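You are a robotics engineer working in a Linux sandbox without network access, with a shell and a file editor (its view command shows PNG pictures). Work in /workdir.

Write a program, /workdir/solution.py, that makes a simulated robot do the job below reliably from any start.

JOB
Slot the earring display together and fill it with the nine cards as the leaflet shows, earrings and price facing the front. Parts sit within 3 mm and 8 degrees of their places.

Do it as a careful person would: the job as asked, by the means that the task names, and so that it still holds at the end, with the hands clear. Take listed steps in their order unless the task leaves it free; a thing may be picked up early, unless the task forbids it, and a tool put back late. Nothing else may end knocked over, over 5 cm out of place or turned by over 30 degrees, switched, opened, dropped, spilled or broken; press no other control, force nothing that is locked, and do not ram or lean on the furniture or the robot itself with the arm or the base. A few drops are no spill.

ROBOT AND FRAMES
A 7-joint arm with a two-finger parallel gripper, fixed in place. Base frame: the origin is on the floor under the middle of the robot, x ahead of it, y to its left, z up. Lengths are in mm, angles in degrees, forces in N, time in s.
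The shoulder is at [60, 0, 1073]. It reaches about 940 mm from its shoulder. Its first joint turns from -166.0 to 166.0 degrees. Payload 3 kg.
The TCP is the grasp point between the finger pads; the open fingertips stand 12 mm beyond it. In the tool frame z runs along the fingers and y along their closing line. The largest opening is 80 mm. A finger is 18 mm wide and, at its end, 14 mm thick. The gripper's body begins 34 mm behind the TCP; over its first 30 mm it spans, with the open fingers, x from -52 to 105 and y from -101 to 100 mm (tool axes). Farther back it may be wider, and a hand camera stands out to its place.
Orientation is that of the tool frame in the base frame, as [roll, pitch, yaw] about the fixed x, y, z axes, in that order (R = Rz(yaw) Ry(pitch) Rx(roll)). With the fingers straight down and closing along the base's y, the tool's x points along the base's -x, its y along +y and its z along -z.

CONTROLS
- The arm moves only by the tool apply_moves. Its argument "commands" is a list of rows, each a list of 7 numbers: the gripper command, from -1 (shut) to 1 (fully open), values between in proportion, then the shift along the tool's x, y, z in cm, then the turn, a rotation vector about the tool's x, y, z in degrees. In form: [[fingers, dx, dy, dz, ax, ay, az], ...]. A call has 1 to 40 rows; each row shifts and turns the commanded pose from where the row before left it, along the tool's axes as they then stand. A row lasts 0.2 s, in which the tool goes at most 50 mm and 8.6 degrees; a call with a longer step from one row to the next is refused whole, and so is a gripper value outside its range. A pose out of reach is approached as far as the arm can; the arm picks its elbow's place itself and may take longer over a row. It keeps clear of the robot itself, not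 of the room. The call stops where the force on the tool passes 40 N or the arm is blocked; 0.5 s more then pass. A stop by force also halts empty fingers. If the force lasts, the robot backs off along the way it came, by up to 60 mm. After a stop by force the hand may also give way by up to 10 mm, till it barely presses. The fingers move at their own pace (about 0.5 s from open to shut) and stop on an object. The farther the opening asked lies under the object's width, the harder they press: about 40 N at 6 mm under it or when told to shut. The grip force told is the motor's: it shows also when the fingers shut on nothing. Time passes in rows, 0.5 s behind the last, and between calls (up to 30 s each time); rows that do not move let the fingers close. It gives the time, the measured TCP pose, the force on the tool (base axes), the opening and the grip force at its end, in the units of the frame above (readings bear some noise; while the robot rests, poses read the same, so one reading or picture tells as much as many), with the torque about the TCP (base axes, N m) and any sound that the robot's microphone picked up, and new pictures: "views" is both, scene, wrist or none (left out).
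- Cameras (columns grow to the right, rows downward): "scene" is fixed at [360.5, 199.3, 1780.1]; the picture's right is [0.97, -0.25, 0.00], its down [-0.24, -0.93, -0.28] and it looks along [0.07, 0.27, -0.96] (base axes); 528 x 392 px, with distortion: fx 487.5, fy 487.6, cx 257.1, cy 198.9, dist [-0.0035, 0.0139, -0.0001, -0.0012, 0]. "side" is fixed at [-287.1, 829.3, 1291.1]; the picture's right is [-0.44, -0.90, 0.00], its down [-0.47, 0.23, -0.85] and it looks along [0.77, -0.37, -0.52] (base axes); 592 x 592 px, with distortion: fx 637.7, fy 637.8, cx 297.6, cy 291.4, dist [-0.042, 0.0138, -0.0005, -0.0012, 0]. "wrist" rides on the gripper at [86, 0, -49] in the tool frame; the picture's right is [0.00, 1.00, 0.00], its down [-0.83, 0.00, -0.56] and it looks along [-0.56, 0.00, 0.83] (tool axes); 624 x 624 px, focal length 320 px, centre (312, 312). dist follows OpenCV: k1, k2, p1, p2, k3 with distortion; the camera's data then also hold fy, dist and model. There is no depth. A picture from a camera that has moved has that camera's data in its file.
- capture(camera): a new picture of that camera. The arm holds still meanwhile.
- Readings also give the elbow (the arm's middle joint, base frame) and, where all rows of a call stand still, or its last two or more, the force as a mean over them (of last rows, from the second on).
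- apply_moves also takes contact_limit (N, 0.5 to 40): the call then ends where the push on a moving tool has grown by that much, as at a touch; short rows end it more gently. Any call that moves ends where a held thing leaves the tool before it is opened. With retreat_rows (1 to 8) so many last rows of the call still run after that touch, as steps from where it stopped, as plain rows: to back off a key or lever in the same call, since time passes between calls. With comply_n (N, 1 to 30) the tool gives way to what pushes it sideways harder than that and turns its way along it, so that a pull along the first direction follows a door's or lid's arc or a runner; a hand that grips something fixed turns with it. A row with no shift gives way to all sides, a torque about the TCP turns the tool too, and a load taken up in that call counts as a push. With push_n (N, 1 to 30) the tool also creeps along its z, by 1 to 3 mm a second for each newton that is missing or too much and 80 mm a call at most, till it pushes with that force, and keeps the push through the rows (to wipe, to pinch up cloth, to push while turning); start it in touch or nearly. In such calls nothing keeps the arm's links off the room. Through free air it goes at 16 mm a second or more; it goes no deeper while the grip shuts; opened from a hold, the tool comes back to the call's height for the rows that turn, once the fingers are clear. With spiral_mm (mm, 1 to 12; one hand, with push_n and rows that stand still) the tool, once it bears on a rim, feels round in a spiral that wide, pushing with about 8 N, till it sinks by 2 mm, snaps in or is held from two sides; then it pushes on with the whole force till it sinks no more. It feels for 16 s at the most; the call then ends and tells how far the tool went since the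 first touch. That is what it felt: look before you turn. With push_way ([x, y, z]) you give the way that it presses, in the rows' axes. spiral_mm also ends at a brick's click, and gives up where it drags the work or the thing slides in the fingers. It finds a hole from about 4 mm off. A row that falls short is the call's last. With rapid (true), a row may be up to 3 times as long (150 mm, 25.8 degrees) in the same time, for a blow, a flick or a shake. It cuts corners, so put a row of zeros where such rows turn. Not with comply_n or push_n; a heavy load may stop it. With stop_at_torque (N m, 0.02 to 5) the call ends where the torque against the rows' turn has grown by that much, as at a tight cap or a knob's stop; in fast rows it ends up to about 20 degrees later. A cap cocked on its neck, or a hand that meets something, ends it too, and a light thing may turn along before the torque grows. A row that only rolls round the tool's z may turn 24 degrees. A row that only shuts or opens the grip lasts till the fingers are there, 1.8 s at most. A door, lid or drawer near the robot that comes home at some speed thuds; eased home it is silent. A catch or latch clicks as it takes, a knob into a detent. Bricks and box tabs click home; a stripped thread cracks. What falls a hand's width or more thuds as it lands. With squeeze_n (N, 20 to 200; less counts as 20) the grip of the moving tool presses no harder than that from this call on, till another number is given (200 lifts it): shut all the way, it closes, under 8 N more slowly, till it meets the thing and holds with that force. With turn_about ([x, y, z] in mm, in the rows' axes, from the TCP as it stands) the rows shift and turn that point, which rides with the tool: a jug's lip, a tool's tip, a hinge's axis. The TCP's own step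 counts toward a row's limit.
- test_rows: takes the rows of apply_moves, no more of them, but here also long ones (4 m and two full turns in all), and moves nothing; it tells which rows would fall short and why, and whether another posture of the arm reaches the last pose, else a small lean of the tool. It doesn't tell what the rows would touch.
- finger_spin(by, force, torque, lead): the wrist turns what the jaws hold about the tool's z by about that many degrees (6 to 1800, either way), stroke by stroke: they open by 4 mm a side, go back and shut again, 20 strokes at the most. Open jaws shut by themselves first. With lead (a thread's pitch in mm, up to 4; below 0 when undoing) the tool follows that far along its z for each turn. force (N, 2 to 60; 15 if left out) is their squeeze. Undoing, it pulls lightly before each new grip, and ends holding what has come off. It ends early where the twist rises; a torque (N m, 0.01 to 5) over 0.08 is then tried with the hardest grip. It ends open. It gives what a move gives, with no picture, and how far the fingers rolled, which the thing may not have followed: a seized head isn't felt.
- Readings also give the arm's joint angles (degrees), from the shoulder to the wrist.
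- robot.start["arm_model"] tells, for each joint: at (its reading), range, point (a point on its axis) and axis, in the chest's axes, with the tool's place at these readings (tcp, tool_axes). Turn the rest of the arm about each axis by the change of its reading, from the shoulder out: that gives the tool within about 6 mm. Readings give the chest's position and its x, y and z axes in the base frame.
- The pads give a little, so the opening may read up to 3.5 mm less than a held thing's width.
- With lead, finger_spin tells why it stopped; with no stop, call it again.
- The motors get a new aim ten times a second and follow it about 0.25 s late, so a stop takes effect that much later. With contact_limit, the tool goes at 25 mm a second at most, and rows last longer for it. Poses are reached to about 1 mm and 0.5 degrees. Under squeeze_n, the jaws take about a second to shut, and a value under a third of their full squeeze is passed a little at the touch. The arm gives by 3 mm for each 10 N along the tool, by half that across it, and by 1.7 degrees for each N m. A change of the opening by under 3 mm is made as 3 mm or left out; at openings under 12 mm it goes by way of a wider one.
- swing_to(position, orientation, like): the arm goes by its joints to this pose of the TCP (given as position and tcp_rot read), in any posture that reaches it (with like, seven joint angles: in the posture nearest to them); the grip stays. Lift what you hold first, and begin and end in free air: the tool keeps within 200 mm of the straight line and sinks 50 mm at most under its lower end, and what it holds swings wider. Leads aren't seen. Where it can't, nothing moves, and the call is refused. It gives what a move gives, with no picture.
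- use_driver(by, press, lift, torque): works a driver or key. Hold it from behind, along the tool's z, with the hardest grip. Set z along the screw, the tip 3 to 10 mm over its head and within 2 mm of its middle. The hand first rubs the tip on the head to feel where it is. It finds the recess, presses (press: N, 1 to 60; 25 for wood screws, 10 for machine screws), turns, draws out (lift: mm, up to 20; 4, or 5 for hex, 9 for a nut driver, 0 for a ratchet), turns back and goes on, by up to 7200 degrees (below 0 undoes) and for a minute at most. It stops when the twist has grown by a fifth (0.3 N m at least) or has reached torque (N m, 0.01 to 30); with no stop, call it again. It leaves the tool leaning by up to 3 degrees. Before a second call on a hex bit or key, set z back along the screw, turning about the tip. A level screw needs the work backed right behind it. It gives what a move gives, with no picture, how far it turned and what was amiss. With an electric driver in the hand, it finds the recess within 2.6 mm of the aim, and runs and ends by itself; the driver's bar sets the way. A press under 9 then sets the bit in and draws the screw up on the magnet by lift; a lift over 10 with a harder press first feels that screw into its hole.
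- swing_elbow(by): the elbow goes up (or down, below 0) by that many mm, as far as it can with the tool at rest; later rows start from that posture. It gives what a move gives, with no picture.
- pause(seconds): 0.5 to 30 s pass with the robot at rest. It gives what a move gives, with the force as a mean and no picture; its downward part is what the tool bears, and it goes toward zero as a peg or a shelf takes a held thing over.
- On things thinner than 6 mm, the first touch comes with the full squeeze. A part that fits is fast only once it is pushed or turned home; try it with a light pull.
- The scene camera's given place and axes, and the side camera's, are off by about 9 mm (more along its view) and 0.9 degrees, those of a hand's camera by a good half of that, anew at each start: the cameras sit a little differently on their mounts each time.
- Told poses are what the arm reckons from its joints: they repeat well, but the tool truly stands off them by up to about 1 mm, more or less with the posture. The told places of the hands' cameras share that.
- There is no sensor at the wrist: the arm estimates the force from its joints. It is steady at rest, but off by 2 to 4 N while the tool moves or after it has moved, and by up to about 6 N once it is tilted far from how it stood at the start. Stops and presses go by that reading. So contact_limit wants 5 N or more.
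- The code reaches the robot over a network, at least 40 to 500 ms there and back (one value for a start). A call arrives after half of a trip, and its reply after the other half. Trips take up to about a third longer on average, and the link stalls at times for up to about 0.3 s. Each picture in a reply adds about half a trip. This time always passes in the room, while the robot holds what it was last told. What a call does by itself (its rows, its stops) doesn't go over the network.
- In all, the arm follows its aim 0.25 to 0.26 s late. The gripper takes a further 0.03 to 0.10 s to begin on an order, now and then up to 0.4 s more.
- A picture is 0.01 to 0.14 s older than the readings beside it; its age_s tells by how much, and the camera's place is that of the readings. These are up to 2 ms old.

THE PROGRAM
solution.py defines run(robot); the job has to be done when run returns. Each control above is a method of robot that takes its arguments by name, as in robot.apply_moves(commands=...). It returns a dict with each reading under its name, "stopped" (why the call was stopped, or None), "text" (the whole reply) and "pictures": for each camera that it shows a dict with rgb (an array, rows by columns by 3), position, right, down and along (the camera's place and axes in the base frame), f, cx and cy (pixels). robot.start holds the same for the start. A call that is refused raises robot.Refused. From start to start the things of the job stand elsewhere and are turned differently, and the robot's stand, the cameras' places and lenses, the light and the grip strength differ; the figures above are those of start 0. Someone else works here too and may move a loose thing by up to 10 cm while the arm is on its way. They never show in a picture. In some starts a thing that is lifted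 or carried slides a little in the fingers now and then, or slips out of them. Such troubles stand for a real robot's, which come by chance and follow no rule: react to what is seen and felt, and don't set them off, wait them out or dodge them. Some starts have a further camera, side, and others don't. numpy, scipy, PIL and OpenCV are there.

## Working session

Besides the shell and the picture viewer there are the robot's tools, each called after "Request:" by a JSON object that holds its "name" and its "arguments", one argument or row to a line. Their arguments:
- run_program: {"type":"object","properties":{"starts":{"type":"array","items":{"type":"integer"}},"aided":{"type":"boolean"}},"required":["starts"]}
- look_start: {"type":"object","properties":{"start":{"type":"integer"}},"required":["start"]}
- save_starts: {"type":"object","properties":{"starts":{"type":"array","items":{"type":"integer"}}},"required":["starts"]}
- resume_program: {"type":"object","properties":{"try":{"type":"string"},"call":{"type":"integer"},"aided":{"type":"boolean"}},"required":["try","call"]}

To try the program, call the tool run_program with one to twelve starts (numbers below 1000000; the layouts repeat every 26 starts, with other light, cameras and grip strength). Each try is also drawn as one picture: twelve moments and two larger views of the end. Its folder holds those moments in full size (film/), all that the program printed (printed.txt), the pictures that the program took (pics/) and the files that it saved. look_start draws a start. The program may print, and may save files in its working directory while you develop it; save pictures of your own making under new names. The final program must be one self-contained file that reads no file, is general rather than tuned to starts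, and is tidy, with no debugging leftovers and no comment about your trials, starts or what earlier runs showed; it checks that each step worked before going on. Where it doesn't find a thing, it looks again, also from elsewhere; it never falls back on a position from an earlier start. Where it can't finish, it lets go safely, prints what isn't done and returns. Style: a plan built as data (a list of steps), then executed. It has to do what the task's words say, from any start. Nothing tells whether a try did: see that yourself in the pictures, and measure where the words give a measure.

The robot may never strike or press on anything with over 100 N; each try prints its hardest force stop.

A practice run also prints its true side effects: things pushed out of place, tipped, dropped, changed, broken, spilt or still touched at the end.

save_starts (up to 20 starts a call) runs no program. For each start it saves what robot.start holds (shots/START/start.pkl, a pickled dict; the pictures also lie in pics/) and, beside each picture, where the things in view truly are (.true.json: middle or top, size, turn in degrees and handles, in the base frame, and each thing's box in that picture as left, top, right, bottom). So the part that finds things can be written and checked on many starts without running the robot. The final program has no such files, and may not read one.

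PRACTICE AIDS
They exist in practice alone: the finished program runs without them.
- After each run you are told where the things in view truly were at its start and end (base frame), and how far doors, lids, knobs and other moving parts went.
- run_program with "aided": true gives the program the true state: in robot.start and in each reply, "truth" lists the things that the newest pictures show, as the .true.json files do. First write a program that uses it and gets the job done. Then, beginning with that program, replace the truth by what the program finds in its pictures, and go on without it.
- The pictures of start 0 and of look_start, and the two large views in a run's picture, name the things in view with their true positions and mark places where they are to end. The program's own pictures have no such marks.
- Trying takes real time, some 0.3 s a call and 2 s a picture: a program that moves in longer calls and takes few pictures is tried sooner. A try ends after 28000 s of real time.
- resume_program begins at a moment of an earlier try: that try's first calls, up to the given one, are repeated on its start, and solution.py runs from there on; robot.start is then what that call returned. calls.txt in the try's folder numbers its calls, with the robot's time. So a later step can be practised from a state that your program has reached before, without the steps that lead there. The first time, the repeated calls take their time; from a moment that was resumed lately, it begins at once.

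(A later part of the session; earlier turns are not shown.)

```bash
cd /workdir && sed -n 600,825p src/d_job.py
```

```text
                raise Mishap(f"the arm did not get there ({arm.stopped or 'out of reach'})")

    def possible(self, options, but=None):
        """Those (cost, tool, opening, ...) in reach and with room on the way down, easy first."""
        reachable = []
        for cost, tool, *rest in options:
            if tool[2, 2] < -0.56:
                wrist = abs(self.arm.wrist_at(tool))
                far = min(spare_reach(backed_off(tool, by)) for by in (0, 50))
                near = max(0, 400 - 2.5 * lean(tool) - far)
                if wrist < WRIST_RANGE and 0 < far < 400 - lean(tool) / 2:
                    cost += lean(tool) / 10 + max(0, wrist - 110) / 10 + 60 / (min(far, near) + 6)
                    reachable.append((cost, tool, *rest))
        for cost, tool, opening, *rest in sorted(reachable, key=lambda o: o[0]):
            if self.room(tool, opening, but) > 0:
                way = [backed_off(tool, by) for by in (0, 12, 25, 50)]
                way += [shift(z=z) @ way[-1] for z in (20, 45) if lean(tool) > 15]
                room = min(self.room(T, opening, but) for T in way)
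                cost += 2 * max(0, 5 - room) + 10 * sum(
                    norm(T[:2, 3] - tool[:2, 3]) < 60 and norm(rotvec(inv(T) @ tool)) < 12
                    for T in self.shunned)
                if room > 0:
                    yield (cost, tool, opening, *rest)

    # Choosing

    def seating(self, part, grasp, spots):
        """The best (cost, spot) to bring a part to in that grasp, if there is any."""
        shape = part.shape
        wish = self.tray[:3, 0] if shape is RAIL else -self.tray[:3, 1]
        turned = [replace(spot, seat=spot.seat @ spin(z=a)) for spot in spots for a in shape.turns]
        options = [(spot.cost + between(T[:3, 0], wish) / 30 * (len(shape.turns) > 1), T,
                    grasp.release, spot) for spot in turned for T in [spot.T @ inv(grasp.held)]]
        return min(((o[0], o[3]) for o in islice(self.possible(options, part), 4)),
                   key=lambda o: o[0], default=None)

    def comes_free(self, part, grasp):
        """Whether the fingers have room to close on a part that is astray, and to raise it."""
        way = [(grasp.T, grasp.opening), *grasp.swing]
        return self.room(part.T @ way[-1][0], grasp.width, part) > -1 and \
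            all(self.room(part.T @ T, opening, part) > 0 for T, opening in way[1::2])

    def can_follow(self, part, grasp, spot):
        """Whether the arm gets to a leaning grasp, on to the spot and upright again."""
        stops = [part.T @ grasp.T, spot.T @ inv(grasp.held)]
        return max(map(lean, stops)) < 20 or self.arm.can_reach(
            *(shift(z=z) @ tool for tool in stops for z in (80, 0, 80)), self.tray @ REVIEW)

    def way(self, part, spots, daring=3):
        """The best (cost, grasp, spot) to take the part to one of the spots, if there is any."""
        on_mat = part.lowest < self.tray[2, 3] + 5
        options = [(grasp.cost + risk, part.T @ grasp.T, grasp.opening, grasp)
                   for grasp in grasps(part.shape, all(spot.depth for spot in spots), part.astray)
                   for risk in [grasp.risk(part, on_mat)] if risk < daring]
        ways = ((cost, grasp, self.seating(part, grasp, spots))
                for cost, tool, _, grasp in self.possible(options, part)
                if not part.astray or self.comes_free(part, grasp))
        ways = islice(((cost + end[0], grasp, end[1]) for cost, grasp, end in ways if end), 40)
        return next((way for way in sorted(ways, key=lambda o: o[0])
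                     if self.can_follow(part, *way[1:])), None)

    def takings(self, parts, seat, daring=3):
        """Ways (part, grasp, spot) to take one of the parts to the seat, then to a stopover."""
        ways = [(way[0] + apply(inv(self.tray), part.middle)[1] / 10, part, *way[1:])
                for part in parts for way in [self.way(part, [seat], daring)] if way]
        yield from (way[1:] for way in sorted(ways, key=lambda o: o[0]))
        yield from ((part, *way[1:]) for part in parts for spots in self.stopovers(part, [seat])
                    for way in [self.way(part, spots, daring)] if way)

    def moves(self, parts, seat):
        """All that can be done with the parts, the best first; (part, None, runway) is a push."""
        lying = [t for t in parts if t.shape is RAIL or t.shape.foot and t.astray]
        shoves = ((part, None, way) for part in lying for way in [self.runway(part)] if way)
        return chain(shoves if self.misses > 1 else (), self.takings(parts, seat), shoves,
                     self.takings(lying, seat, daring=13))

    def choose(self, shape, seat):
        """The next move toward filling a seat.

        What lies on the display is cleared first. Other strays are taken next if that is easy,
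        or else left until the stock is used up and there is more room around them.
        """
        parts = [t for t in self.loose if t.shape is shape]
        in_the_way = [t for t in parts if all(abs(apply(inv(self.tray), t.middle)[:2]) < (135, 95))]
        for move in chain(self.moves(in_the_way, seat),
                          self.takings([t for t in parts if t.astray and self.misses < 2], seat),
                          self.takings([t for t in parts if not t.astray], seat),
                          self.moves(parts, seat)):
            return move
        self.phantoms += 2 * [replace(t) for t in parts if not t.astray and t.quality < SURE]
        raise DeadEnd(f"no {shape.name} can be taken")

    def leading_end(self, spot):
        """The end of the held board's foot that goes in first: the one nearer to the fingers,
        else the outer one, which then bears where its rail is carried."""
        held = self.arm.held
        lever = inv(held.T)[0, 3]
        wish = 1 if (lever if abs(lever) > 10 else spot.seat[0, 3]) >= 0 else -1
        ways = [Insertion(self.arm, spot, end) for end in (wish, -wish) if held.shape.foot]
        options = [(8 * i, way.tool(way.inside, 0, way.entered), self.arm.gap, way.end)
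                   for i, way in enumerate(ways)]
        return min(self.possible(options), key=lambda o: o[0], default=[0])[-1]

    def free_places(self, part, places, turn):
        """Those of the places with room for a part so turned, the best first, well apart."""
        everything = self.obstacles(part)
        on_base = [solid for solid in everything if solid[1] is not BASE.boxes]
        rated = []
        for T in places:
            there = self.tray @ T @ turn
            room = clearance(there, part.shape.boxes, on_base if T[2, 3] else everything)
            effort = abs(norm(there[:2, 3]) - 560) / 10 + norm(there[:2, 3] - part.middle[:2]) / 15
            if room > 4 and abs(apply(T @ turn, part.shape.corners)[:, 0]).max() < MAT_X:
                rated.append((effort - min(room, 90), T))
        return distinct((T for _, T in sorted(rated, key=lambda r: r[0])), part.shape, 60)

    def push_aim(self, part):
        """A measure of how far a lying part (in the tray's frame) has yet to go after a move.

        A hemmed-in rail just has to get out of line. A board goes along the racks that fence it
        in and off their end, then well to the side of the display, then straight to the brink.
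        """
        ahead = apply(self.tray, part.middle * (1, 1, 0) + (0, -18, 5))
        fenced = first_hit(ahead, -self.tray[None, :3, 1], self.racks())[0] < np.inf
        edge = brink(part)

        def to_go(move):
            x, y, _ = part.middle + move
            if part.shape is RAIL:
                return max(0, 32 - norm(move))
            if fenced:
                return abs(x) + 2 * abs(move[1])
            inward = max(0, abs(abs(x) - 260) - 50)
            margin = 18 * bool(inward or abs(move[0]) > -0.4 * move[1])
            return max(y - edge, margin + 4 * (edge + margin - y)) + inward / 3

        return to_go

    def runway(self, part):
        """The best push for a lying part: the first and last pose of shut fingers, and its move."""
        lying, others = replace(part, T=inv(self.tray) @ part.T), self.obstacles(part)
        to_go, rest, options = self.push_aim(lying), np.zeros(3), []

        def room_at(move):
            there = self.tray @ shift(*move + (0, 0, 3)) @ lying.T
            return clearance(there, part.shape.boxes[:1], others)

        least = min(2, room_at(rest) - 0.5)
        for cost, point, normal, way in pushes(lying):
            runs = list(takewhile(lambda run: to_go(run * way) < to_go((run - 2) * way)
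                                  and room_at(run * way) > least, range(2, 80, 2)))
            starts = self.possible(pushers(self.tray, point, normal, way)) if runs else ()
            along = self.tray[:3, :3] @ way
            for more, first, _, slack in islice(starts, 3):
                ends = ((run, shift(*along * (slack + run)) @ first) for run in runs)
                options += [(cost + more + to_go(run * way) / 2, first, last, along * run)
                            for run, last in takewhile(lambda o: self.room(o[1], 0, part) > 0.3, ends)
                            if to_go(run * way) < to_go(rest) - 3]
        return min(options, key=lambda o: o[0], default=[None])[1:]

    def stopovers(self, part, seats):
        """Lists of spots where a part may be put down to be taken anew, the most useful first.

        A board goes into an empty rack, or is laid flat so that it can be taken on to the seats,
        or is left to tip over with its top to the front. A cone is stood up on the mat, leaning
        no more than lets it fall upright, or else laid so that it can be stood up.
        """
        shape = part.shape

        def leading_to(spots, poses):
            ways = [(T, self.way(Thing(shape, self.tray @ T, astray=bool(shape.foot)), spots))
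                    for T in poses]
            return [Spot(self.base, T, cost=way[0]) for T, way in ways if way]

        def laid(turns, places=ON_MAT, count=2):
            return [T @ resting(shape, turn) for turn in turns
                    for T in islice(self.free_places(part, places, resting(shape, turn)), count)]

        yield [Spot(rack, np.eye(4), shape.holder[1, 2], norm(rack.T[:2, 3]) / 20)
               for rack in self.holders if rack.shape is shape
               and all(norm(t.T[:3, 3] - rack.T[:3, 3]) > 15 for t in self.loose)]
        if shape is RAIL:
            yield leading_to(seats, laid([np.eye(4)], count=5))
        elif shape is SIDE:
            turns = [spin(z=a) @ turn for a in span(90, 45) for turn in FLAT]
            yield leading_to(seats, laid(turns, ON_MAT + ON_BASE))
        elif shape is CONE:
            leaning = [spin(z=a) @ spin(y=tilt) for a in range(0, 360, 90) for tilt in (12, 24)]
            standing = [Spot(self.base, T, cost=between(T[:3, 2], (0, 0, 1)) / 4)
                        for T in laid([np.eye(4)] + leaning)]
            yield standing
            yield leading_to(standing, laid([spin(z=a) @ spin(y=104.4) for a in range(0, 360, 45)]))
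        elif part.astray:
            if shape.pinches:
                y = brink(Thing(shape, FLAT[0]))
                yield leading_to(seats, laid(FLAT, [shift(T[0, 3], y) for T in AT_FRONT], 4))
            tipped = [spin(z=-a) @ spin(x=20) @ spin(y=a) for a in (90, 180, 270)]
            places = self.free_places(part, AT_FRONT, resting(shape, FLAT[0]))
            yield [Spot(self.base, T @ shift(*apply(turn, (0, 20, 0))[:2]) @ resting(shape, turn))
                   for T in islice(places, 3) for turn in tipped]

    def view_of(self, shape, grasp):
        """A pose over a grasp from which the part shows well; thin parts are seen from aside."""
        aside = grasp[:3, 1] * -np.sign(grasp[:3, 1] @ (self.tray[:3, 1] + self.tray[:3, 0] / 2))
        return shift(*aside * (50 if shape.width < 10 else 0)) @ shift(z=50) @ grasp

    # Taking and putting

    def pick(self, part, grasp):
        arm, shape = self.arm, part.shape
        note("grasp", grasp.T[:3, 3], grasp.T[:3, 2], lean(part.T @ grasp.T), float(grasp.opening), float(grasp.slant), float(grasp.risk(part, part.lowest < self.tray[2, 3] + 5)), float(part.astray), inv(grasp.held)[:3, 3])
        arm.opening, doubtful = grasp.opening, [replace(part)] * (2 if part.quality < LIKELY else 1)
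        views = [] if part.astray else [self.view_of(shape, part.T @ grasp.T)]
        seen = self.examine(part, play(part), views)
        if seen.quality < (POSSIBLE if shape is CONE else LIKELY):
            self.phantoms += doubtful
            raise Mishap(f"the {shape.name} is not where it was")
        self.loose.remove(part)
        part, tool = seen, seen.T @ grasp.T
        self.register(part)
        if part.astray and (lean(tool) > 60 or self.room(tool, grasp.opening, part) < -1):
            raise Mishap(f"the {shape.name} lies otherwise than it seemed")
        self.travel(backed_off(tool, 50))
        if not arm.approach(tool, np.clip(20 + part.corners[:, 2].max() - tool[2, 3], 15, 50)):
            self.shunned += [tool] * 3
            arm.move(backed_off(arm.T, 50), step=15)
```

```bash
cd /workdir && cat src/a_geom.py
```

```text
"""Slots the earring display together and fills it with the nine cards.

Every part is found by fitting its outline to pictures of the hand camera. It is measured again
in the fingers over its place, set in by feel, and checked in a picture before the next step.
Poses are 4 x 4 matrices. The tray's frame has its origin under the middle of the display's
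base, x to the display's right, y to its back and z up. Lengths are in mm, angles in degrees.
"""
from dataclasses import dataclass, replace
from functools import lru_cache
from itertools import chain, groupby, islice, product, repeat, takewhile

import cv2
import numpy as np
from numpy.linalg import inv, norm
from scipy.ndimage import gaussian_filter
from scipy.signal import fftconvolve
from scipy.spatial.transform import Rotation


# ---------------------------------------------------------------- poses

def pose(rotation=np.eye(3), place=(0, 0, 0)):
    T = np.eye(4)
    T[:3, :3], T[:3, 3] = rotation, place
    return T


def shift(x=0.0, y=0.0, z=0.0):
    return pose(place=(x, y, z))


def spin(x=0.0, y=0.0, z=0.0):
    return pose(Rotation.from_rotvec([x, y, z], degrees=True).as_matrix())


def twist(six):
    return shift(*six[:3]) @ spin(*six[3:6])


def twists(sixes):
    T = np.repeat(np.eye(4)[None], len(sixes), 0)
    T[:, :3, :3] = Rotation.from_rotvec(sixes[:, 3:], degrees=True).as_matrix()
    T[:, :3, 3] = sixes[:, :3]
    return T


def typical(poses):
    return pose(poses[0, :3, :3], poses[:, :3, 3].mean(0))[None]


def about(point, T):
    return shift(*point) @ T @ inv(shift(*point))


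def rotvec(T):
    return Rotation.from_matrix(T[:3, :3]).as_rotvec(degrees=True)


def apply(T, points):
    return np.asarray(points, float) @ T[:3, :3].T + T[:3, 3]


def heading(vector):
    return np.degrees(np.arctan2(vector[1], vector[0]))


def wrap(angle):
    return (angle + 180) % 360 - 180


def levelled(T):
    return shift(*T[:3, 3]) @ spin(z=heading(T[:3, 1]) - 90)


def between(a, b):
    return np.degrees(np.arccos(np.clip(np.dot(a, b) / norm(a) / norm(b), -1, 1)))


def span(reach, step):
    """Evenly spaced values from -reach to reach, 0 among them."""
    return np.arange(-round(reach / step), round(reach / step) + 1) * step


def grid(*axes):
    return np.stack(np.meshgrid(*axes, indexing="ij"), -1).reshape(-1, len(axes)).astype(float)


def box(x, y, z):
    """Two opposite corners; a single number stands for that much to either side."""
    return np.array([sorted(a) if np.ndim(a) else (-a, a) for a in (x, y, z)], float).T


def clearance(T, boxes, solids):
    """At least how far the boxes at the pose T are from the solids, each a pose with boxes."""
    frames = inv(T) @ np.array([S for S, parts in solids for _ in parts])
    theirs = np.concatenate([parts for _, parts in solids])
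    sides = frames[:, :3, :3].transpose(0, 2, 1)
    middles = frames[:, :3, 3] + np.einsum("mi,mij->mj", theirs.mean(1), sides)
    own = np.broadcast_to(np.eye(3), sides.shape)
    slant = np.cross(own[:, :, None], sides[:, None]).reshape(-1, 9, 3)
    axes = np.concatenate([own, sides, slant], 1)
    length = norm(axes, axis=2, keepdims=True)
    axes = np.where(length > 1e-6, axes / np.maximum(length, 1e-6), (0, 0, 1))
    apart = np.abs(axes @ boxes.mean(1).T - axes @ middles[:, :, None])
    apart -= np.abs(axes) @ (boxes[:, 1] - boxes[:, 0]).T / 2
    apart -= np.abs(axes @ frames[:, :3, :3]) @ (theirs[:, 1] - theirs[:, 0])[:, :, None] / 2
    return apart.max(1).min()


# ---------------------------------------------------------------- the kit

class Shape:
    """A kind of part, with its origin in the middle of its foot, x along it and -y its front.

    edges:   (end, end, normal of one face, normal of the other)
    boxes:   its bulk, for what it hides and what the hand must keep off
    spots:   (point, normal) where its colour shows
    holds:   (x, z) where the middle of the pads may take it, the best first
    width:   between the pads; opening: of the fingers on their way to it
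    turns:   about its z, that leave it the same
    holder:  the box of the rack it is delivered in
    foot:    half the length of the edge with which a board stands in its slot
    marks:   (points, normal) of its lettering or slots, which tell its flips apart
    flips:   turns about its middle that leave its outline the same
    pinches: (x, z, heading, width) where a stiff board that lies flat is taken by its edges
    rims:    (x, z, outward angle from z toward x) where a finger may reach round its outline
    """

    def __init__(self, name, colour, edges, boxes, spots, holds=(), width=0, opening=0,
                 turns=(0,), holder=None, foot=0, convex=True, marks=None, flips=(), pinches=(),
                 rims=()):
        self.name, self.colour, self.holder, self.convex = name, colour, holder, convex
        self.holds, self.width, self.opening, self.turns = holds, width, opening, turns
        self.edges, self.boxes, self.foot = np.array(edges, float), np.array(boxes), foot
        self.spots, self.marks = np.array(spots, float), marks
        self.pinches, self.rims = pinches, rims
        self.corners = np.unique(self.edges[:, :2].reshape(-1, 3), axis=0)
        self.middle = (self.corners.min(0) + self.corners.max(0)) / 2
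        self.radius = norm(self.corners - self.middle, axis=1).max()
        self.flips = [about(self.middle, turn) for turn in (np.eye(4), *flips)]

    def samples(self, step):
        """Points along the edges, with their direction and the normals of both faces."""
        rows = []
        for a, b, n1, n2 in self.edges:
            length = norm(b - a)
            count = max(1, round(length / step))
            rows += [(a + (b - a) * (i + 0.5) / count, (b - a) / length, n1, n2)
                     for i in range(count)]
        return np.array(rows).transpose(1, 0, 2)


def prism(profile, thickness):
    """Edges of a board whose outline runs anticlockwise in x and z."""
    p = np.array(profile, float)
    along = np.roll(p, -1, 0) - p
    out = np.c_[along[:, 1], 0 * along[:, 0], -along[:, 0]] / norm(along, axis=1)[:, None]
    h, edges = thickness / 2, []
    for i, (x, z) in enumerate(p):
        x2, z2 = p[i] + along[i]
        edges += [((x, s * h, z), (x2, s * h, z2), out[i], (0, s, 0)) for s in (-1, 1)]
        edges.append(((x, -h, z), (x, h, z), out[i - 1], out[i]))
    return edges


def board(length, thickness, height):
    x = length / 2
    return prism([(-x, 0), (x, 0), (x, height), (-x, height)], thickness)


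def board_rims(length, height):
    x = length / 2
    return [(s * along, z, s * outward) for s in (-1, 1) for along, z, outward in (
        (3, height, 0), (10, height, 0), (x - 7, height, 0), (x, height - 3, 90),
        (x, height - 10, 90), (x, 12, 90), (x, 4, 90), (x - 7, 0, 180), (5, 0, 180))]


def slot(x, y, z, dx, dy):
    p = [(x + i * dx / 2, y + j * dy / 2, z) for i, j in ((-1, -1), (1, -1), (1, 1), (-1, 1))]
    return [(p[i - 1], p[i], (0, 0, 1), (0, 0, 1)) for i in range(4)]


def hole(radius, facets=12):
    p = [apply(spin(z=360 * k / facets), (radius, 0, 0)) for k in range(facets)]
    return [(p[i - 1], p[i], (0, 0, -1), (0, 0, -1)) for i in range(facets)]


def lathe(profile, facets, axis=(0, 0)):
    """Edges of a round thing whose outline (radius, z) runs from its foot to its top."""
    def at(k, r, z):
        a = 2 * np.pi * k / facets
        return np.array([r * np.cos(a), r * np.sin(a), z])

    steps = np.diff(profile, axis=0)
    out = [(0, -1)] + [np.array([dz, -dr]) / np.hypot(dr, dz) for dr, dz in steps] + [(0, 1)]
    edges = []
    for k, (i, p) in product(range(facets), enumerate(profile)):
        edges.append((at(k, *p), at(k + 1, *p), at(k + 0.5, *out[i]), at(k + 0.5, *out[i + 1])))
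        if i:
            edges.append((at(k, *profile[i - 1]), at(k, *p),
                          at(k - 0.5, *out[i]), at(k + 0.5, *out[i])))
    return [(a + (*axis, 0), b + (*axis, 0), n1, n2) for a, b, n1, n2 in edges]


def face_spots(points, thickness):
    return [((x, s * thickness / 2, z), (0, s, 0)) for x, z in points for s in (-1, 1)]


def top_spots(points, z):
    return [((x, y, z), (0, 0, 1)) for x, y in points]


HALF_TURNS = [spin(x=180), spin(y=180), spin(z=180)]
BASE = Shape(
    "base", "wood",
    board(250, 170, 14) + slot(-90, 15, 13, 6.9, 91.4) + slot(90, 15, 13, 6.9, 91.4)
    + slot(0, -68, 13, 111.4, 4.9)
    + [e for x in (-102, 102) for e in lathe([(3, 14), (3, 23.5)], 12, (x, -66))],
    [box(125, 85, (0, 14))] + [box((x - 3, x + 3), (-69, -63), (14, 24)) for x in (-102, 102)],
    top_spots(product((-115, -40, 40, 115), (-50, 75)), 14))
SIDE = Shape(
    "side", "brown",
    prism([(-45, 0), (45, 0), (45, 10), (60, 10)]
          + [(x + dx, z + dz) for x, z in ((38, 92), (-2, 62), (-42, 32))
             for dx, dz in ((22, 0), (12.7, 0), (11.3, -6), (-11.3, -6), (-12.7, 0), (-18, 0))]
          + [(-60, 10), (-45, 10)], 6),
    [box(45, 3, (0, 26)), box(60, 3, (10, 26)), box((-20, 60), 3, (10, 56)),
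     box((20, 60), 3, (10, 86))]
    + [box(x, 3, (z - 8, z)) for x, z in (((-60, -53.5), 32), ((-30.5, -20), 32),
                                          ((-20, -13.5), 62), ((9.5, 20), 62),
                                          ((20, 26.5), 92), ((49.5, 60), 92))],
    face_spots([(-52, 19), (-30, 19), (-12, 49), (10, 49), (0, 25), (28, 79), (52, 79), (52, 50),
                (52, 22)], 6) + top_spots([(38, 0)], 86)
    + [((60, 0, z), (1, 0, 0)) for z in (25, 50, 75)],
    [(30, 68), (44, 78)], 6, 21, holder=box(62, 10, (0, 10)), foot=45, convex=False,
    pinches=[(40, 76, 0, 40), (-2, 28, 90, 56), (-42, 13, 90, 26)])
RAIL = Shape(
    "rail", "wood",
    board(230, 22, 20) + [e for x in (-70, 0, 70) for e in slot(x, 0, 19, 52.8, 2.0)],
    [box(115, 11, (0, 20))],
    top_spots(product((-108, -70, -35, 35, 70, 108), (-6, 6)), 20)
    + face_spots([(x, 11) for x in (-105, -35, 35, 105)], 22),
    [(0, 10), (-35, 10), (35, 10)], 22, 31, turns=(0, 180),
    marks=(grid((-80, -60, -10, 10, 60, 80), span(3, 0.75), [20]), (0, 0, 1)),
    flips=[spin(x=a) for a in (90, 180, 270)])
CONE = Shape(
    "cone", "brown", lathe([(12.5, 0), (12.5, 13), (3.5, 48), (1.2, 50)], 24) + hole(3.6),
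    [box(10.5, 10.5, (0, 18)), box(7.5, 7.5, (18, 34)), box(4, 4, (34, 50))],
    [((r * c, r * s, z), (c, s, 0.1)) for r, z in ((8, 7), (7, 20), (3, 36))
     for c, s in ((1, 0), (0, 1), (-1, 0), (0, -1))],
    [(0, 12), (0, 16)], 25, 40, turns=range(0, 360, 15))
PLAQUE = Shape(
    "plaque", "purple", board(109.6, 3.6, 33.8), [box(55, 2, (0, 34))],
    [((x, -2, 31), (0, -1, 0)) for x in (-50, -25, 0, 25, 50)]
    + top_spots([(x, 0) for x in (-45, -25, 25, 45)], 34),
    [(0, 34), (-30, 34), (30, 34)], 4, 19, holder=box(60, 8, (0, 10)), foot=55,
    marks=(grid(span(44, 2), [-1.8], (20.5, 22, 24)), (0, -1, 0)), flips=HALF_TURNS,
    pinches=[(x, 17, 90, 34) for x in (0, -25, 25)], rims=board_rims(109.6, 33.8))
CARDS = {colour: Shape(
    colour + " card", colour, board(52, 1.6, 72),
    [box(26, 0.8, (0, 72)), box(21, (-4.2, -1), (22, 52))],
    face_spots([(-22, 68), (0, 69), (22, 68), (-22, 54), (22, 54), (0, 52), (0, 20)], 1.6)
    + [((26 * s, 0, z), (s, 0, 0)) for z in (20, 40, 60) for s in (-1, 1)],
    [(0, 61.5), (-20, 66), (20, 66)], 1.6, 17, holder=box(38, 8, (0, 12)), foot=26, convex=False,
    marks=(grid(span(16, 1.6), [-0.8], (60, 62, 64)), (0, -1, 0)), flips=HALF_TURNS,
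    rims=board_rims(52, 72))
    for colour in ("pink", "teal", "black")}

# Hue, saturation and value ranges. A hue range may pass through 0.
COLOURS = {
    "mat": ((195, 260), (0.08, 0.60), (0.10, 0.85)),
    "wood": ((27, 75), (0.12, 0.75), (0.28, 1.0)),
    "brown": ((355, 33), (0.42, 1.0), (0.10, 1.0)),
    "pink": ((305, 14), (0.14, 0.62), (0.28, 1.0)),
    "teal": ((135, 200), (0.26, 1.0), (0.15, 1.0)),
    "purple": ((255, 352), (0.20, 1.0), (0.10, 1.0)),
    "black": ((0, 360), (0.0, 0.50), (0.0, 0.33)),
}


def colour_mask(rgb, colour):
    h, s, v = cv2.split(cv2.cvtColor(cv2.GaussianBlur(rgb.astype(np.float32) / 255, (0, 0), 0.8),
                                     cv2.COLOR_RGB2HSV))
    (h0, h1), (s0, s1), (v0, v1) = COLOURS[colour]
    hue = (h >= h0) & (h <= h1) if h0 < h1 else (h >= h0) | (h <= h1)
    return hue & (s >= s0) & (s <= s1) & (v >= v0) & (v <= v1 + 0.01)


def finger_boxes(gap):
    g = gap / 2
    return np.array([box(x, (s * (g + y0), s * (g + y1)), z) for s in (-1, 1)
                     for x, y0, y1, z in ((9.3, 0, 14.3, (-5.5, 12)), (10, 7, 20, (-14, -5.5)),
                                          (10.5, 10, 27, (-34, -14)))])


HAND_BOXES = np.array([
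    box(24, 101, (-50, -34)), box(32, 101, (-140, -50)), box((-53, 0), 26, (-90, -45)),
    box((78, 97), 14, (-80, -45)), box((78, 107), 14, (-80, -56)), box((0, 90), 8, (-100, -64)),
    box(50, 55, (-260, -95))])


@dataclass(eq=False)
class Thing:
    """A part at a pose, with how well that pose fitted the pictures and its guess.

    It stands in its rack, or rests on something flat, or is astray and may lie any way.
    """
    shape: Shape
    T: np.ndarray
    racked: bool = False
    astray: bool = False
    quality: float = 0.0
    surprise: float = 0.0

    @property
    def rack(self):
        return levelled(self.T), self.shape.holder[None]

    @property
    def middle(self):
        return apply(self.T, self.shape.middle)

    @property
    def corners(self):
        return apply(self.T, self.shape.corners)

    @property
    def solid(self):
        return self.T, self.shape.boxes

    @property
    def lowest(self):
        return self.corners[:, 2].min()
```

```bash
cd /workdir && cat src/b_vision.py
```

```text
# ---------------------------------------------------------------- seeing

def told_camera(picture):
    u, _, vt = np.linalg.svd(np.array([picture[k] for k in ("right", "down", "along")]).T)
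    return pose(u @ vt, picture["position"])


def first_hit(eye, rays, solids, margin=0.0):
    """After how many of its lengths each ray meets one of the solids, grown by margin."""
    first = np.full(len(rays), np.inf)
    for T, boxes in solids:
        start, ray = apply(inv(T), eye), rays @ T[:3, :3]
        ray = np.where(np.abs(ray) < 1e-9, 1e-9, ray)[:, None]
        a, b = (boxes[:, 0] - margin - start) / ray, (boxes[:, 1] + margin - start) / ray
        near, far = np.minimum(a, b).max(2), np.maximum(a, b).min(2)
        first = np.minimum(first, np.where((near < far) & (far > 0), near, np.inf).min(1))
    return first


def facing(sight, n1, n2):
    """Which edge points show, by their faces, and which of them lie on the outline."""
    sight = sight / norm(sight, axis=-1, keepdims=True)
    a, b = (sight * n1).sum(-1), (sight * n2).sum(-1)
    outline, bend = (a > 0) != (b > 0), (n1 * n2).sum(-1)
    return outline | (np.minimum(a, b) > 0.08) & ((bend < 0.4) | (bend > 0.9999)), outline


def edge_maps(soft):
    """For eight directions: how clear an edge runs that way near each pixel (0 to 1).

    Steps of colour count by how far they stand out of the picture's grain and shading. The
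    matrix that scales them so is given too.
    """
    image = np.log(cv2.GaussianBlur(soft, (0, 0), 0.65) + 25)
    gx, gy = (cv2.Sobel(image, cv2.CV_32F, *d) / 4 for d in ((1, 0), (0, 1)))
    grain = np.concatenate([g[::3, ::3].reshape(-1, 3) for g in (gx, gy)])
    for _ in range(6):
        scale = np.linalg.cholesky(inv(grain.T @ grain / len(grain) + 4e-6 * np.eye(3)))
        grain = grain[norm(grain @ scale, axis=1) < 3.5]
    gx, gy = gx @ scale, gy @ scale
    xx, yy, xy = (gx * gx).sum(2), (gy * gy).sum(2), (gx * gy).sum(2)
    strength, way = np.sqrt(np.hypot(xx - yy, 2 * xy)), np.arctan2(2 * xy, xx - yy) / 2
    here, across = np.indices(way.shape)[::-1], np.array([np.cos(way), np.sin(way)])
    ridge = np.all([strength >= cv2.remap(strength, *np.float32(here + k * across),
                                          cv2.INTER_LINEAR) for k in (-1, 1)], 0)
    clear = ridge * np.clip((strength - 2.2) / 4, 0, 1)
    maps = [np.float32(clear * np.clip(-np.cos(2 * way - k * np.pi / 4) * 2.5 - 1.3, 0, 1))
            for k in range(8)]
    return np.array([cv2.GaussianBlur(cv2.dilate(m, np.ones((3, 3))), (0, 0), 0.8)
                     for m in maps]), scale


class Shot:
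    """A picture of the hand camera; mount corrects the camera's told place."""

    def __init__(self, picture, tool, gap, mount):
        self.rgb, self.f = picture["rgb"], picture["f"]
        self.centre = np.array([picture["cx"], picture["cy"]]) - 0.5
        self.size = np.array(self.rgb.shape[1::-1])
        self.told, self.tool, self.mount = told_camera(picture), tool, mount
        self.fingers = (tool, finger_boxes(gap))
        self.soft = cv2.GaussianBlur(self.rgb.astype(np.float32), (0, 0), 0.7)
        self.edges, self.scale = edge_maps(self.soft)
        self.cache = {}

    @property
    def camera(self):
        return self.told @ self.mount

    def project(self, points, camera=None):
        camera = self.camera if camera is None else camera
        q = (points - camera[:3, 3]) @ camera[:3, :3]
        return q[..., :2] / np.maximum(q[..., 2:], 1.0) * self.f + self.centre

    def inside(self, pixels, border=4):
        return ((pixels > border) & (pixels < self.size - 1 - border)).all(-1)

    def lookup(self, image, pixels, *layer):
        x, y = np.moveaxis(np.clip(np.rint(pixels), 0, self.size - 1).astype(int), -1, 0)
        return image[(*layer, y, x)]

    def mask(self, colour):
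        if colour not in self.cache:
            self.cache[colour] = colour_mask(self.rgb, colour)
        return self.cache[colour]

    def open_to_view(self, thing, points, others):
        eye = self.camera[:3, 3]
        rack = [thing.rack] if thing.racked else []
        seen = self.inside(self.project(points))
        seen &= first_hit(eye, points - eye, [self.fingers] + others + rack, 1.2) > 1
        return seen & (thing.shape.convex or first_hit(eye, points - eye, [thing.solid], -0.75) > 1)

    def pixels(self, poses, local):
        """Where the points show, for each of many poses."""
        view = np.float32(inv(self.camera) @ poses)
        q = view[:, :3] @ np.float32(np.c_[local, np.ones(len(local))].T)
        return (q[:, :2] / np.maximum(q[:, 2:], 1.0)).transpose(0, 2, 1) * self.f + self.centre

    def colour_share(self, colour, spots, poses):
        """For poses that lie close together: how many of the spots in view have the colour."""
        sight = (inv(typical(poses)) @ self.camera)[0, :3, 3] - spots[:, 0]
        shown = (sight * spots[:, 1]).sum(1) > 0.1 * norm(sight, axis=1)
        pixels = self.pixels(poses, spots[shown, 0])
        inside = self.inside(pixels)
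        return (self.lookup(self.mask(colour), pixels) & inside).sum(1) / \
            np.maximum(inside.sum(1), 2.5)

    def edge_share(self, samples, poses, close=True):
        """For each pose, how much of the edges in view the picture shows.

        Of poses that lie close together, one tells for all which edges those are.
        """
        usual = typical(poses) if close else poses
        shown, outline = facing((inv(usual) @ self.camera)[:, None, :3, 3] - samples[0], *samples[2:])
        local, along = samples[:2, shown.any(0)]
        weight = (shown * (0.4 + 0.6 * outline))[:, shown.any(0)]
        way = self.pixels(usual, local + 0.5 * along) - self.pixels(usual, local)
        layer = np.rint(np.arctan2(way[..., 1], way[..., 0]) / (np.pi / 8)).astype(int) % 8
        pixels = self.pixels(poses, local)
        return (self.lookup(self.edges, pixels, layer) * self.inside(pixels) * weight).sum(1) / \
            np.maximum(weight.sum(1), 1)

    def depth_map(self, solids):
        pixels = grid(*(np.arange(1, n, 3) for n in self.size))
        rays = np.c_[(pixels - self.centre) / self.f, np.ones(len(pixels))] @ self.camera[:3, :3].T
        depth = first_hit(self.camera[:3, 3], rays, solids, 0.5).reshape((self.size + 1) // 3).T
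        return cv2.resize(np.float32(depth), tuple(self.size), interpolation=cv2.INTER_NEAREST)

    def votes(self, colour, points, alike, unlike):
        """0 to 1: how much speaks for a thing of this colour at each point.

        The colour counts for less in front of known solids that are alike, and where it may
        just be shade on the mat.
        """
        alike, unlike = self.depth_map(alike), self.depth_map([self.fingers] + unlike)
        shown = np.float32(self.mask(colour) * (1 - 0.7 * self.mask("mat")))
        votes = 0.15 + np.where(alike < unlike, 0.65, 0.85) * cv2.GaussianBlur(shown, (0, 0), 1)
        pixels, depth = self.project(points), apply(inv(self.camera), points)[:, 2]
        seen = self.inside(pixels) & (depth < self.lookup(np.minimum(alike, unlike), pixels) + 3)
        return np.where(seen, self.lookup(votes, pixels), 0.62)

    def match(self, thing, others, reach):
        """Looks across the thing's edges for the picture's own, up to reach pixels away.

        Gives the edge points in the thing's frame, the pixels found, the directions across,
        which were found, and which lie on the outline.
        """
        shape = thing.shape
        local, along, n1, n2 = shape.samples(np.clip(shape.radius / 25, 1.5, 3.0))
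        R = thing.T[:3, :3].T
        points = apply(thing.T, local)
        shown, outline = facing(self.camera[:3, 3] - points, n1 @ R, n2 @ R)
        shown[shown] = self.open_to_view(thing, points[shown], others)
        local, points, along = local[shown], points[shown], along[shown] @ R
        if not len(local):
            return local, np.zeros((0, 2)), np.zeros((0, 2)), shown[shown], shown[shown]
        pixels = self.project(points)
        way = self.project(points + 0.1 * along) - pixels
        way /= norm(way, axis=1, keepdims=True) + 1e-9
        across = way[:, ::-1] * (-1, 1)
        t = span(reach + 1, 0.5)
        line = pixels[:, None] + t[:, None] * across[:, None]
        profile = sum(cv2.remap(self.soft, (line + k * way[:, None]).astype(np.float32), None,
                                cv2.INTER_LINEAR, borderMode=cv2.BORDER_REPLICATE)
                      for k in (-1, 0, 1)) / 3
        profile = profile / (profile.mean(1, keepdims=True) + 25) @ self.scale
        slope, t = norm(profile[:, 2:] - profile[:, :-2], axis=2), t[2:-2]
        a, b, c = slope[:, :-2], slope[:, 1:-1], slope[:, 2:]
        peaks = np.where((b >= a) & (b >= c), np.log1p(b) * np.exp(-(t / reach) ** 2 * 0.7), 0)
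        i, k = np.arange(len(b)), peaks.argmax(1)
        a, b, c = a[i, k], b[i, k], c[i, k]
        found = (peaks[i, k] > 0) & (b > 1.5)
        offset = t[k] + 0.25 * (a - c) / np.minimum(a - 2 * b + c, -1e-6)
        return local, pixels + np.where(found, offset, 0)[:, None] * across, across, found, \
            outline[shown]


def solve(residuals, start, sigmas, softness):
    """Robust least squares for parameters that lie within about sigmas of zero."""
    x, sigmas = np.array(start, float), np.asarray(sigmas, float)
    for _ in range(4):
        r = residuals(x)
        J = np.array([(residuals(x + 0.01 * e) - r) / 0.01 for e in np.eye(len(x))]).T
        w = 1 / (1 + (r / softness) ** 2) / (4 * softness ** 2)
        x -= np.linalg.solve(J.T @ (J * w[:, None]) + np.diag(sigmas ** -2),
                             J.T @ (w * r) + x / sigmas ** 2)
    return x


def fit(thing, shots, others, sigmas, pivot, reaches=(5, 4, 2.5, 2), firsts=None, mount_sigmas=()):
    """The thing, moved so that its edges meet those in the shots, and rated.

    It shifts along and turns about the pivot's axes, each by about sigmas. firsts holds, for
    each shot, where to look for the edges at first. With mount_sigmas the correction of the
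    camera's mount is fitted too and left in the shots.
    """
    rest, mount = inv(pivot) @ thing.T, shots[0].mount
    x = np.zeros(6 + len(mount_sigmas))
    result = replace(thing)
    for reach in reaches:
        matches = [shot.match(guess, others, reach)
                   for shot, guess in zip(shots, firsts or [result] * len(shots))]

        def residuals(x):
            T = pivot @ twist(x) @ rest
            fix = mount @ twist(x[6:]) if len(x) > 6 else mount
            return np.concatenate([
                ((shot.project(apply(T, local), shot.told @ fix) - pixels) * across).sum(1)[found]
                for shot, (local, pixels, across, found, _) in zip(shots, matches)])

        for softness in (30, 5, 1) if firsts else (max(0.45, reach / 4),):
            x = solve(residuals, x, [*sigmas, *mount_sigmas], softness)
        result.T, firsts = pivot @ twist(x) @ rest, None
        for shot in shots if len(x) > 6 else ():
            shot.mount = mount @ twist(x[6:])
    result.quality, result.surprise = rate(result, shots, others), norm(x[:6] / sigmas)
    return result


def locate(thing, shots, others, sigmas, pivot=None, tries=1500):
    """The thing where the shots show it best, within about sigmas of where it was thought to be."""
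    shape, pivot = thing.shape, thing.T if pivot is None else pivot
    samples = shape.samples(max(3.0, shape.radius / 12))
    views = [(shot, samples[:, shot.open_to_view(thing, apply(thing.T, samples[0]), others)])
             for shot in shots]
    random, kept = np.random.default_rng(0), np.zeros((1, 6))
    for size in (1.3, 0.5, 0.2):
        moves = kept[random.integers(len(kept), size=tries)] + random.normal(0, size, (tries, 6))
        moves = np.concatenate([kept, moves])
        poses = pivot @ twists(moves * sigmas) @ inv(pivot) @ thing.T
        score = np.mean([shot.edge_share(shown, poses)
                         * (0.5 + 0.5 * shot.colour_share(shape.colour, shape.spots, poses))
                         for shot, shown in views], 0) - 0.01 * norm(moves, axis=1)
        best = np.argsort(-score)
        kept = moves[best[:40]]
    guesses = [thing.T, *islice(distinct(poses[best], shape, 1.0), 8)]
    return max((fit(thing, shots, others, sigmas, pivot, (3, 2.5, 2, 2),
                    firsts=[replace(thing, T=T)] * len(shots)) for T in guesses),
               key=lambda t: t.quality - 0.015 * t.surprise)


def rate(thing, shots, others):
    """0 to 1: how much of its outline and of its colour the shots show where it should be.

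    The ends of a slender part count for more, as any straight strip has its long edges.
    """
    hits, weights, colours = [], [], []
    for shot in shots:
        local, pixels, across, found, outline = shot.match(thing, others, 2.5)
        near = np.abs(((shot.project(apply(thing.T, local)) - pixels) * across).sum(1)) < 1.2
        layer = np.rint(np.arctan2(across[:, 0], -across[:, 1]) / (np.pi / 8)).astype(int) % 8
        strong = np.clip(shot.lookup(shot.edges, pixels, layer) * 3, 0, 1)
        hits += list((found * near * strong)[outline])
        weights += list(1 + 3 * (abs(local[outline, 0]) > 0.98 * thing.shape.radius))
        points = apply(thing.T, thing.shape.spots[:, 0])
        sight = shot.camera[:3, 3] - points
        shown = (sight * (thing.shape.spots[:, 1] @ thing.T[:3, :3].T)).sum(1) > \
            0.15 * norm(sight, axis=1)
        shown &= shot.open_to_view(thing, points, others)
        colours += list(shot.lookup(shot.mask(thing.shape.colour), shot.project(points))[shown])
    if len(hits) < 12:
        return 0.0
    coloured = min(1, (sum(colours) + 0.5) / (0.8 * len(colours) + 0.5))
    return float(np.average(hits, weights=weights) * coloured)


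def marked(thing, shots, others):
    """Above 0 if the shots show the thing's marks, below 0 if they show a blank in their place."""
    points, normal = thing.shape.marks
    points, evidence = apply(thing.T, points), 0.0
    for shot in shots:
        shown = shot.open_to_view(thing, points, others)
        if between(shot.camera[:3, 3] - points.mean(0), thing.T[:3, :3] @ normal) < 72 \
                and shown.mean() > 0.5:
            green = np.log(shot.lookup(shot.soft, shot.project(points[shown]))[:, 1] + 10)
            evidence += min(np.ptp(np.percentile(green, (10, 90))) - 0.15, 0.15)
    return evidence


def right_way_round(thing, shots, others, expected):
    """The flip of the thing that its marks bear out, or else the one nearest to the expected."""
    def merit(flipped):
        return marked(flipped, shots, others) + 0.015 * np.trace(expected[:3, :3].T @ flipped.T[:3, :3])

    flips = [replace(thing, T=thing.T @ flip) for flip in thing.shape.flips]
    return max(flips, key=merit) if thing.shape.marks else thing


def hunt(shape, shots, alike, unlike, region, cell=2.0):
    """Likely poses, best first, of a part that may lie any way about the region's origin.

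    The shots vote on where in space its colour is. Many guesses then climb toward filling that
    room, and at last toward the pictures' edges too.
    """
    random = np.random.default_rng(0)
    axes = span(140, cell), span(140, cell), np.arange(-14, 180, cell)
    cells, corner = apply(region, grid(*axes)), region @ shift(*(a[0] for a in axes))
    sharp = np.prod([shot.votes(shape.colour, cells, alike, unlike) for shot in shots], 0)
    sharp = np.pad(sharp.reshape([len(a) for a in axes])[1:-1, 1:-1, 1:-1], 1)
    soft = gaussian_filter(sharp, 1.5)
    samples = random.permutation(shape.samples(3.0), axis=1)[:, :80]
    edge, _, n1, n2 = samples
    inner, outer = edge - 1.5 * n1 - min(1.5, shape.width / 2) * n2, edge + 3.5 * n1 + 1.5 * n2

    def filled(votes, poses, local):
        q = np.float32(inv(corner) @ poses)[:, :3] @ np.float32(np.c_[local, np.ones(len(local))].T)
        i = np.clip(np.rint(q / cell).astype(int), 0, np.array(votes.shape)[:, None] - 1)
        return votes[i[:, 0], i[:, 1], i[:, 2]].mean(1)

    seeds = random.choice(cells[np.argsort(-soft.ravel())[:3000]], 60000)
    turns = Rotation.from_quat(random.normal(size=(len(seeds), 4)))
    poses = twists(np.c_[seeds - turns.apply(random.choice(inner, len(seeds))),
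                         turns.as_rotvec(degrees=True)])
    poses = poses[np.argsort(-filled(soft, poses, inner))[:600]]
    levers = norm(np.cross(np.eye(3)[:, None], shape.corners - shape.middle), axis=2).max(1)
    for size in np.geomspace(8, 0.5, 50):
        moves = random.standard_t(2, (len(poses), 16, 6)) * (random.random((len(poses), 16, 6)) < 0.5)
        moves = (moves * size * np.r_[1, 1, 1, np.degrees(1 / levers)]).reshape(-1, 6)
        moves = about(shape.middle, twists(moves)).reshape(-1, 16, 4, 4)
        moves[:, :len(shape.flips)] = shape.flips
        tries, votes = (poses[:, None] @ moves).reshape(-1, 4, 4), soft if size > 2.3 else sharp
        score = filled(votes, tries, inner) - 0.7 * filled(votes, tries, outer)
        if votes is sharp:
            score += 0.5 * np.mean([shot.edge_share(samples, tries, False) for shot in shots], 0)
        best = score.reshape(-1, 16).argmax(1) + 16 * np.arange(len(poses))
        poses = tries[best[np.argsort(-score[best])[:int(0.95 * len(poses))]]]
    return poses


def rank(shape, shots, turns, places, racked=False):
    """The likely ones of all poses that a turn and a place make, best first."""
    samples = shape.samples(max(6.0, shape.radius / 8))
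    if racked:
        samples = samples[:, samples[0, :, 2] > shape.holder[1, 2] + 1]
    _, tiles = np.unique(places[:, :2] // 50, axis=0, return_inverse=True)
    best = []
    for tile in (places[tiles.ravel() == i] for i in np.unique(tiles)):
        views = [s for s in shots if s.inside(s.project(tile.mean(0)), -30)]
        for turn in turns if 2 * len(views) > len(shots) else ():
            poses = np.repeat(turn[None], len(tile), 0)
            poses[:, :3, 3] += tile
            colour = np.array([s.colour_share(shape.colour, shape.spots, poses) for s in views])
            likely = colour.mean(0) > 0.55
            if likely.any():
                poses = poses[likely]
                score = np.mean([s.edge_share(samples, poses) * (0.5 + 0.5 * share[likely])
                                 for s, share in zip(views, colour)], 0)
                best += [(score[i], poses[i].copy()) for i in np.argsort(-score)[:10]]
    return [T for _, T in sorted(best, key=lambda b: -b[0])[:5000]]


def distinct(ranked, shape, apart):
    """Those poses of a ranking that lie farther than apart from all better ones."""
    marks = np.full((1, 2, 3), np.inf)
    for T in ranked:
        mark = apply(T, [shape.middle, shape.middle + (0, 0, 20)])
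        if norm(mark - marks, axis=2).max(1).min() > apart:
            marks = np.concatenate([marks, mark[None]])
            yield T


MAT_X, MAT_Y, RIM = 392, (-130, 112), 8
TRAY_EDGE, TABLE_DROP, TABLE_EDGE = MAT_Y[0] - RIM, 9, -155


def off_mat(x, y):
    """How far points of the tray's frame lie outside its mat."""
    return np.maximum(np.abs(x) - MAT_X, np.maximum(MAT_Y[0] - y, y - MAT_Y[1]))


def tray_in(picture):
    """Roughly the tray's frame and how well it fits, from a fixed camera's picture.

    The tray shows as a blue mat with the pale base in its middle and its front to the robot.
    """
    step, camera = 6.0, told_camera(picture)
    masks = [colour_mask(picture["rgb"], c).astype(np.float32) for c in ("mat", "wood")]
    xs = span(1100, step)
    offsets = grid(span(450, step), span(450, step))
    side = len(span(450, step))

    def seen_from_above(z):
        q = apply(inv(camera), grid(xs, xs, [z]))
        flat = q[:, :2] / np.maximum(q[:, 2:], 1)
        r2 = np.minimum((flat ** 2).sum(1, keepdims=True), 1)
        k = picture.get("dist", (0, 0))
        pixels = flat * (1 + k[0] * r2 + k[1] * r2 ** 2) * picture["f"] \
            + (picture["cx"], picture["cy"])
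        pixels = pixels.reshape(len(xs), len(xs), 2).astype(np.float32)
        return [cv2.remap(m, pixels, None, cv2.INTER_LINEAR) for m in masks]

    def best_at(z, yaws):
        mat, wood = seen_from_above(z)
        results = []
        for yaw in yaws:
            u, v = (offsets @ spin(z=yaw)[:2, :2]).T.reshape(2, side, side)
            out = off_mat(u, v) + 5
            base = (np.abs(u) < 125) & (np.abs(v) < 85)
            on_mat = 1.0 * (out < 0) - 2.5 * base - 2.0 * ((out > 0) & (out < 40))
            on_wood = 1.0 * base - 1.0 * ((np.abs(u) < 150) & (out < 0) & ~base)
            score = fftconvolve(mat, on_mat[::-1, ::-1], "same") \
                + fftconvolve(wood, on_wood[::-1, ::-1], "same")
            i, j = np.unravel_index(score.argmax(), score.shape)
            T = shift(xs[i], xs[j], z) @ spin(z=yaw)
            if T[:2, 1] @ T[:2, 3] > 0:
                results.append((score[i, j] / (out < 0).sum(), yaw, T))
        return max(results, key=lambda r: r[0], default=(0, 0, np.eye(4)))

    _, yaw, _ = max((best_at(z, range(0, 360, 6)) for z in (650, 800)), key=lambda r: r[0])
    score, _, T = max((best_at(z, yaw + span(4.5, 1.5)) for z in range(550, 951, 20)),
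                      key=lambda r: r[0])
    return T, score


def base_in(shot, near, reach, height, turn):
    """The base as one shot shows it, within that reach, height and turn of the pose near."""
    turns = [spin(z=heading(near[:3, 0]) + a) for a in span(turn, 1.5)]
    places = apply(near, grid(span(reach, 3), span(reach, 3), span(height, height / 8)))
    fits = [fit(Thing(BASE, T), [shot], [], (10, 10, 10, 1.5, 1.5, 3), T, (8, 6, 4, 2))
            for T in islice(distinct(rank(BASE, [shot], turns, places), BASE, 4), 3)]
    return max(fits, key=lambda t: t.quality, default=Thing(BASE, near))
```

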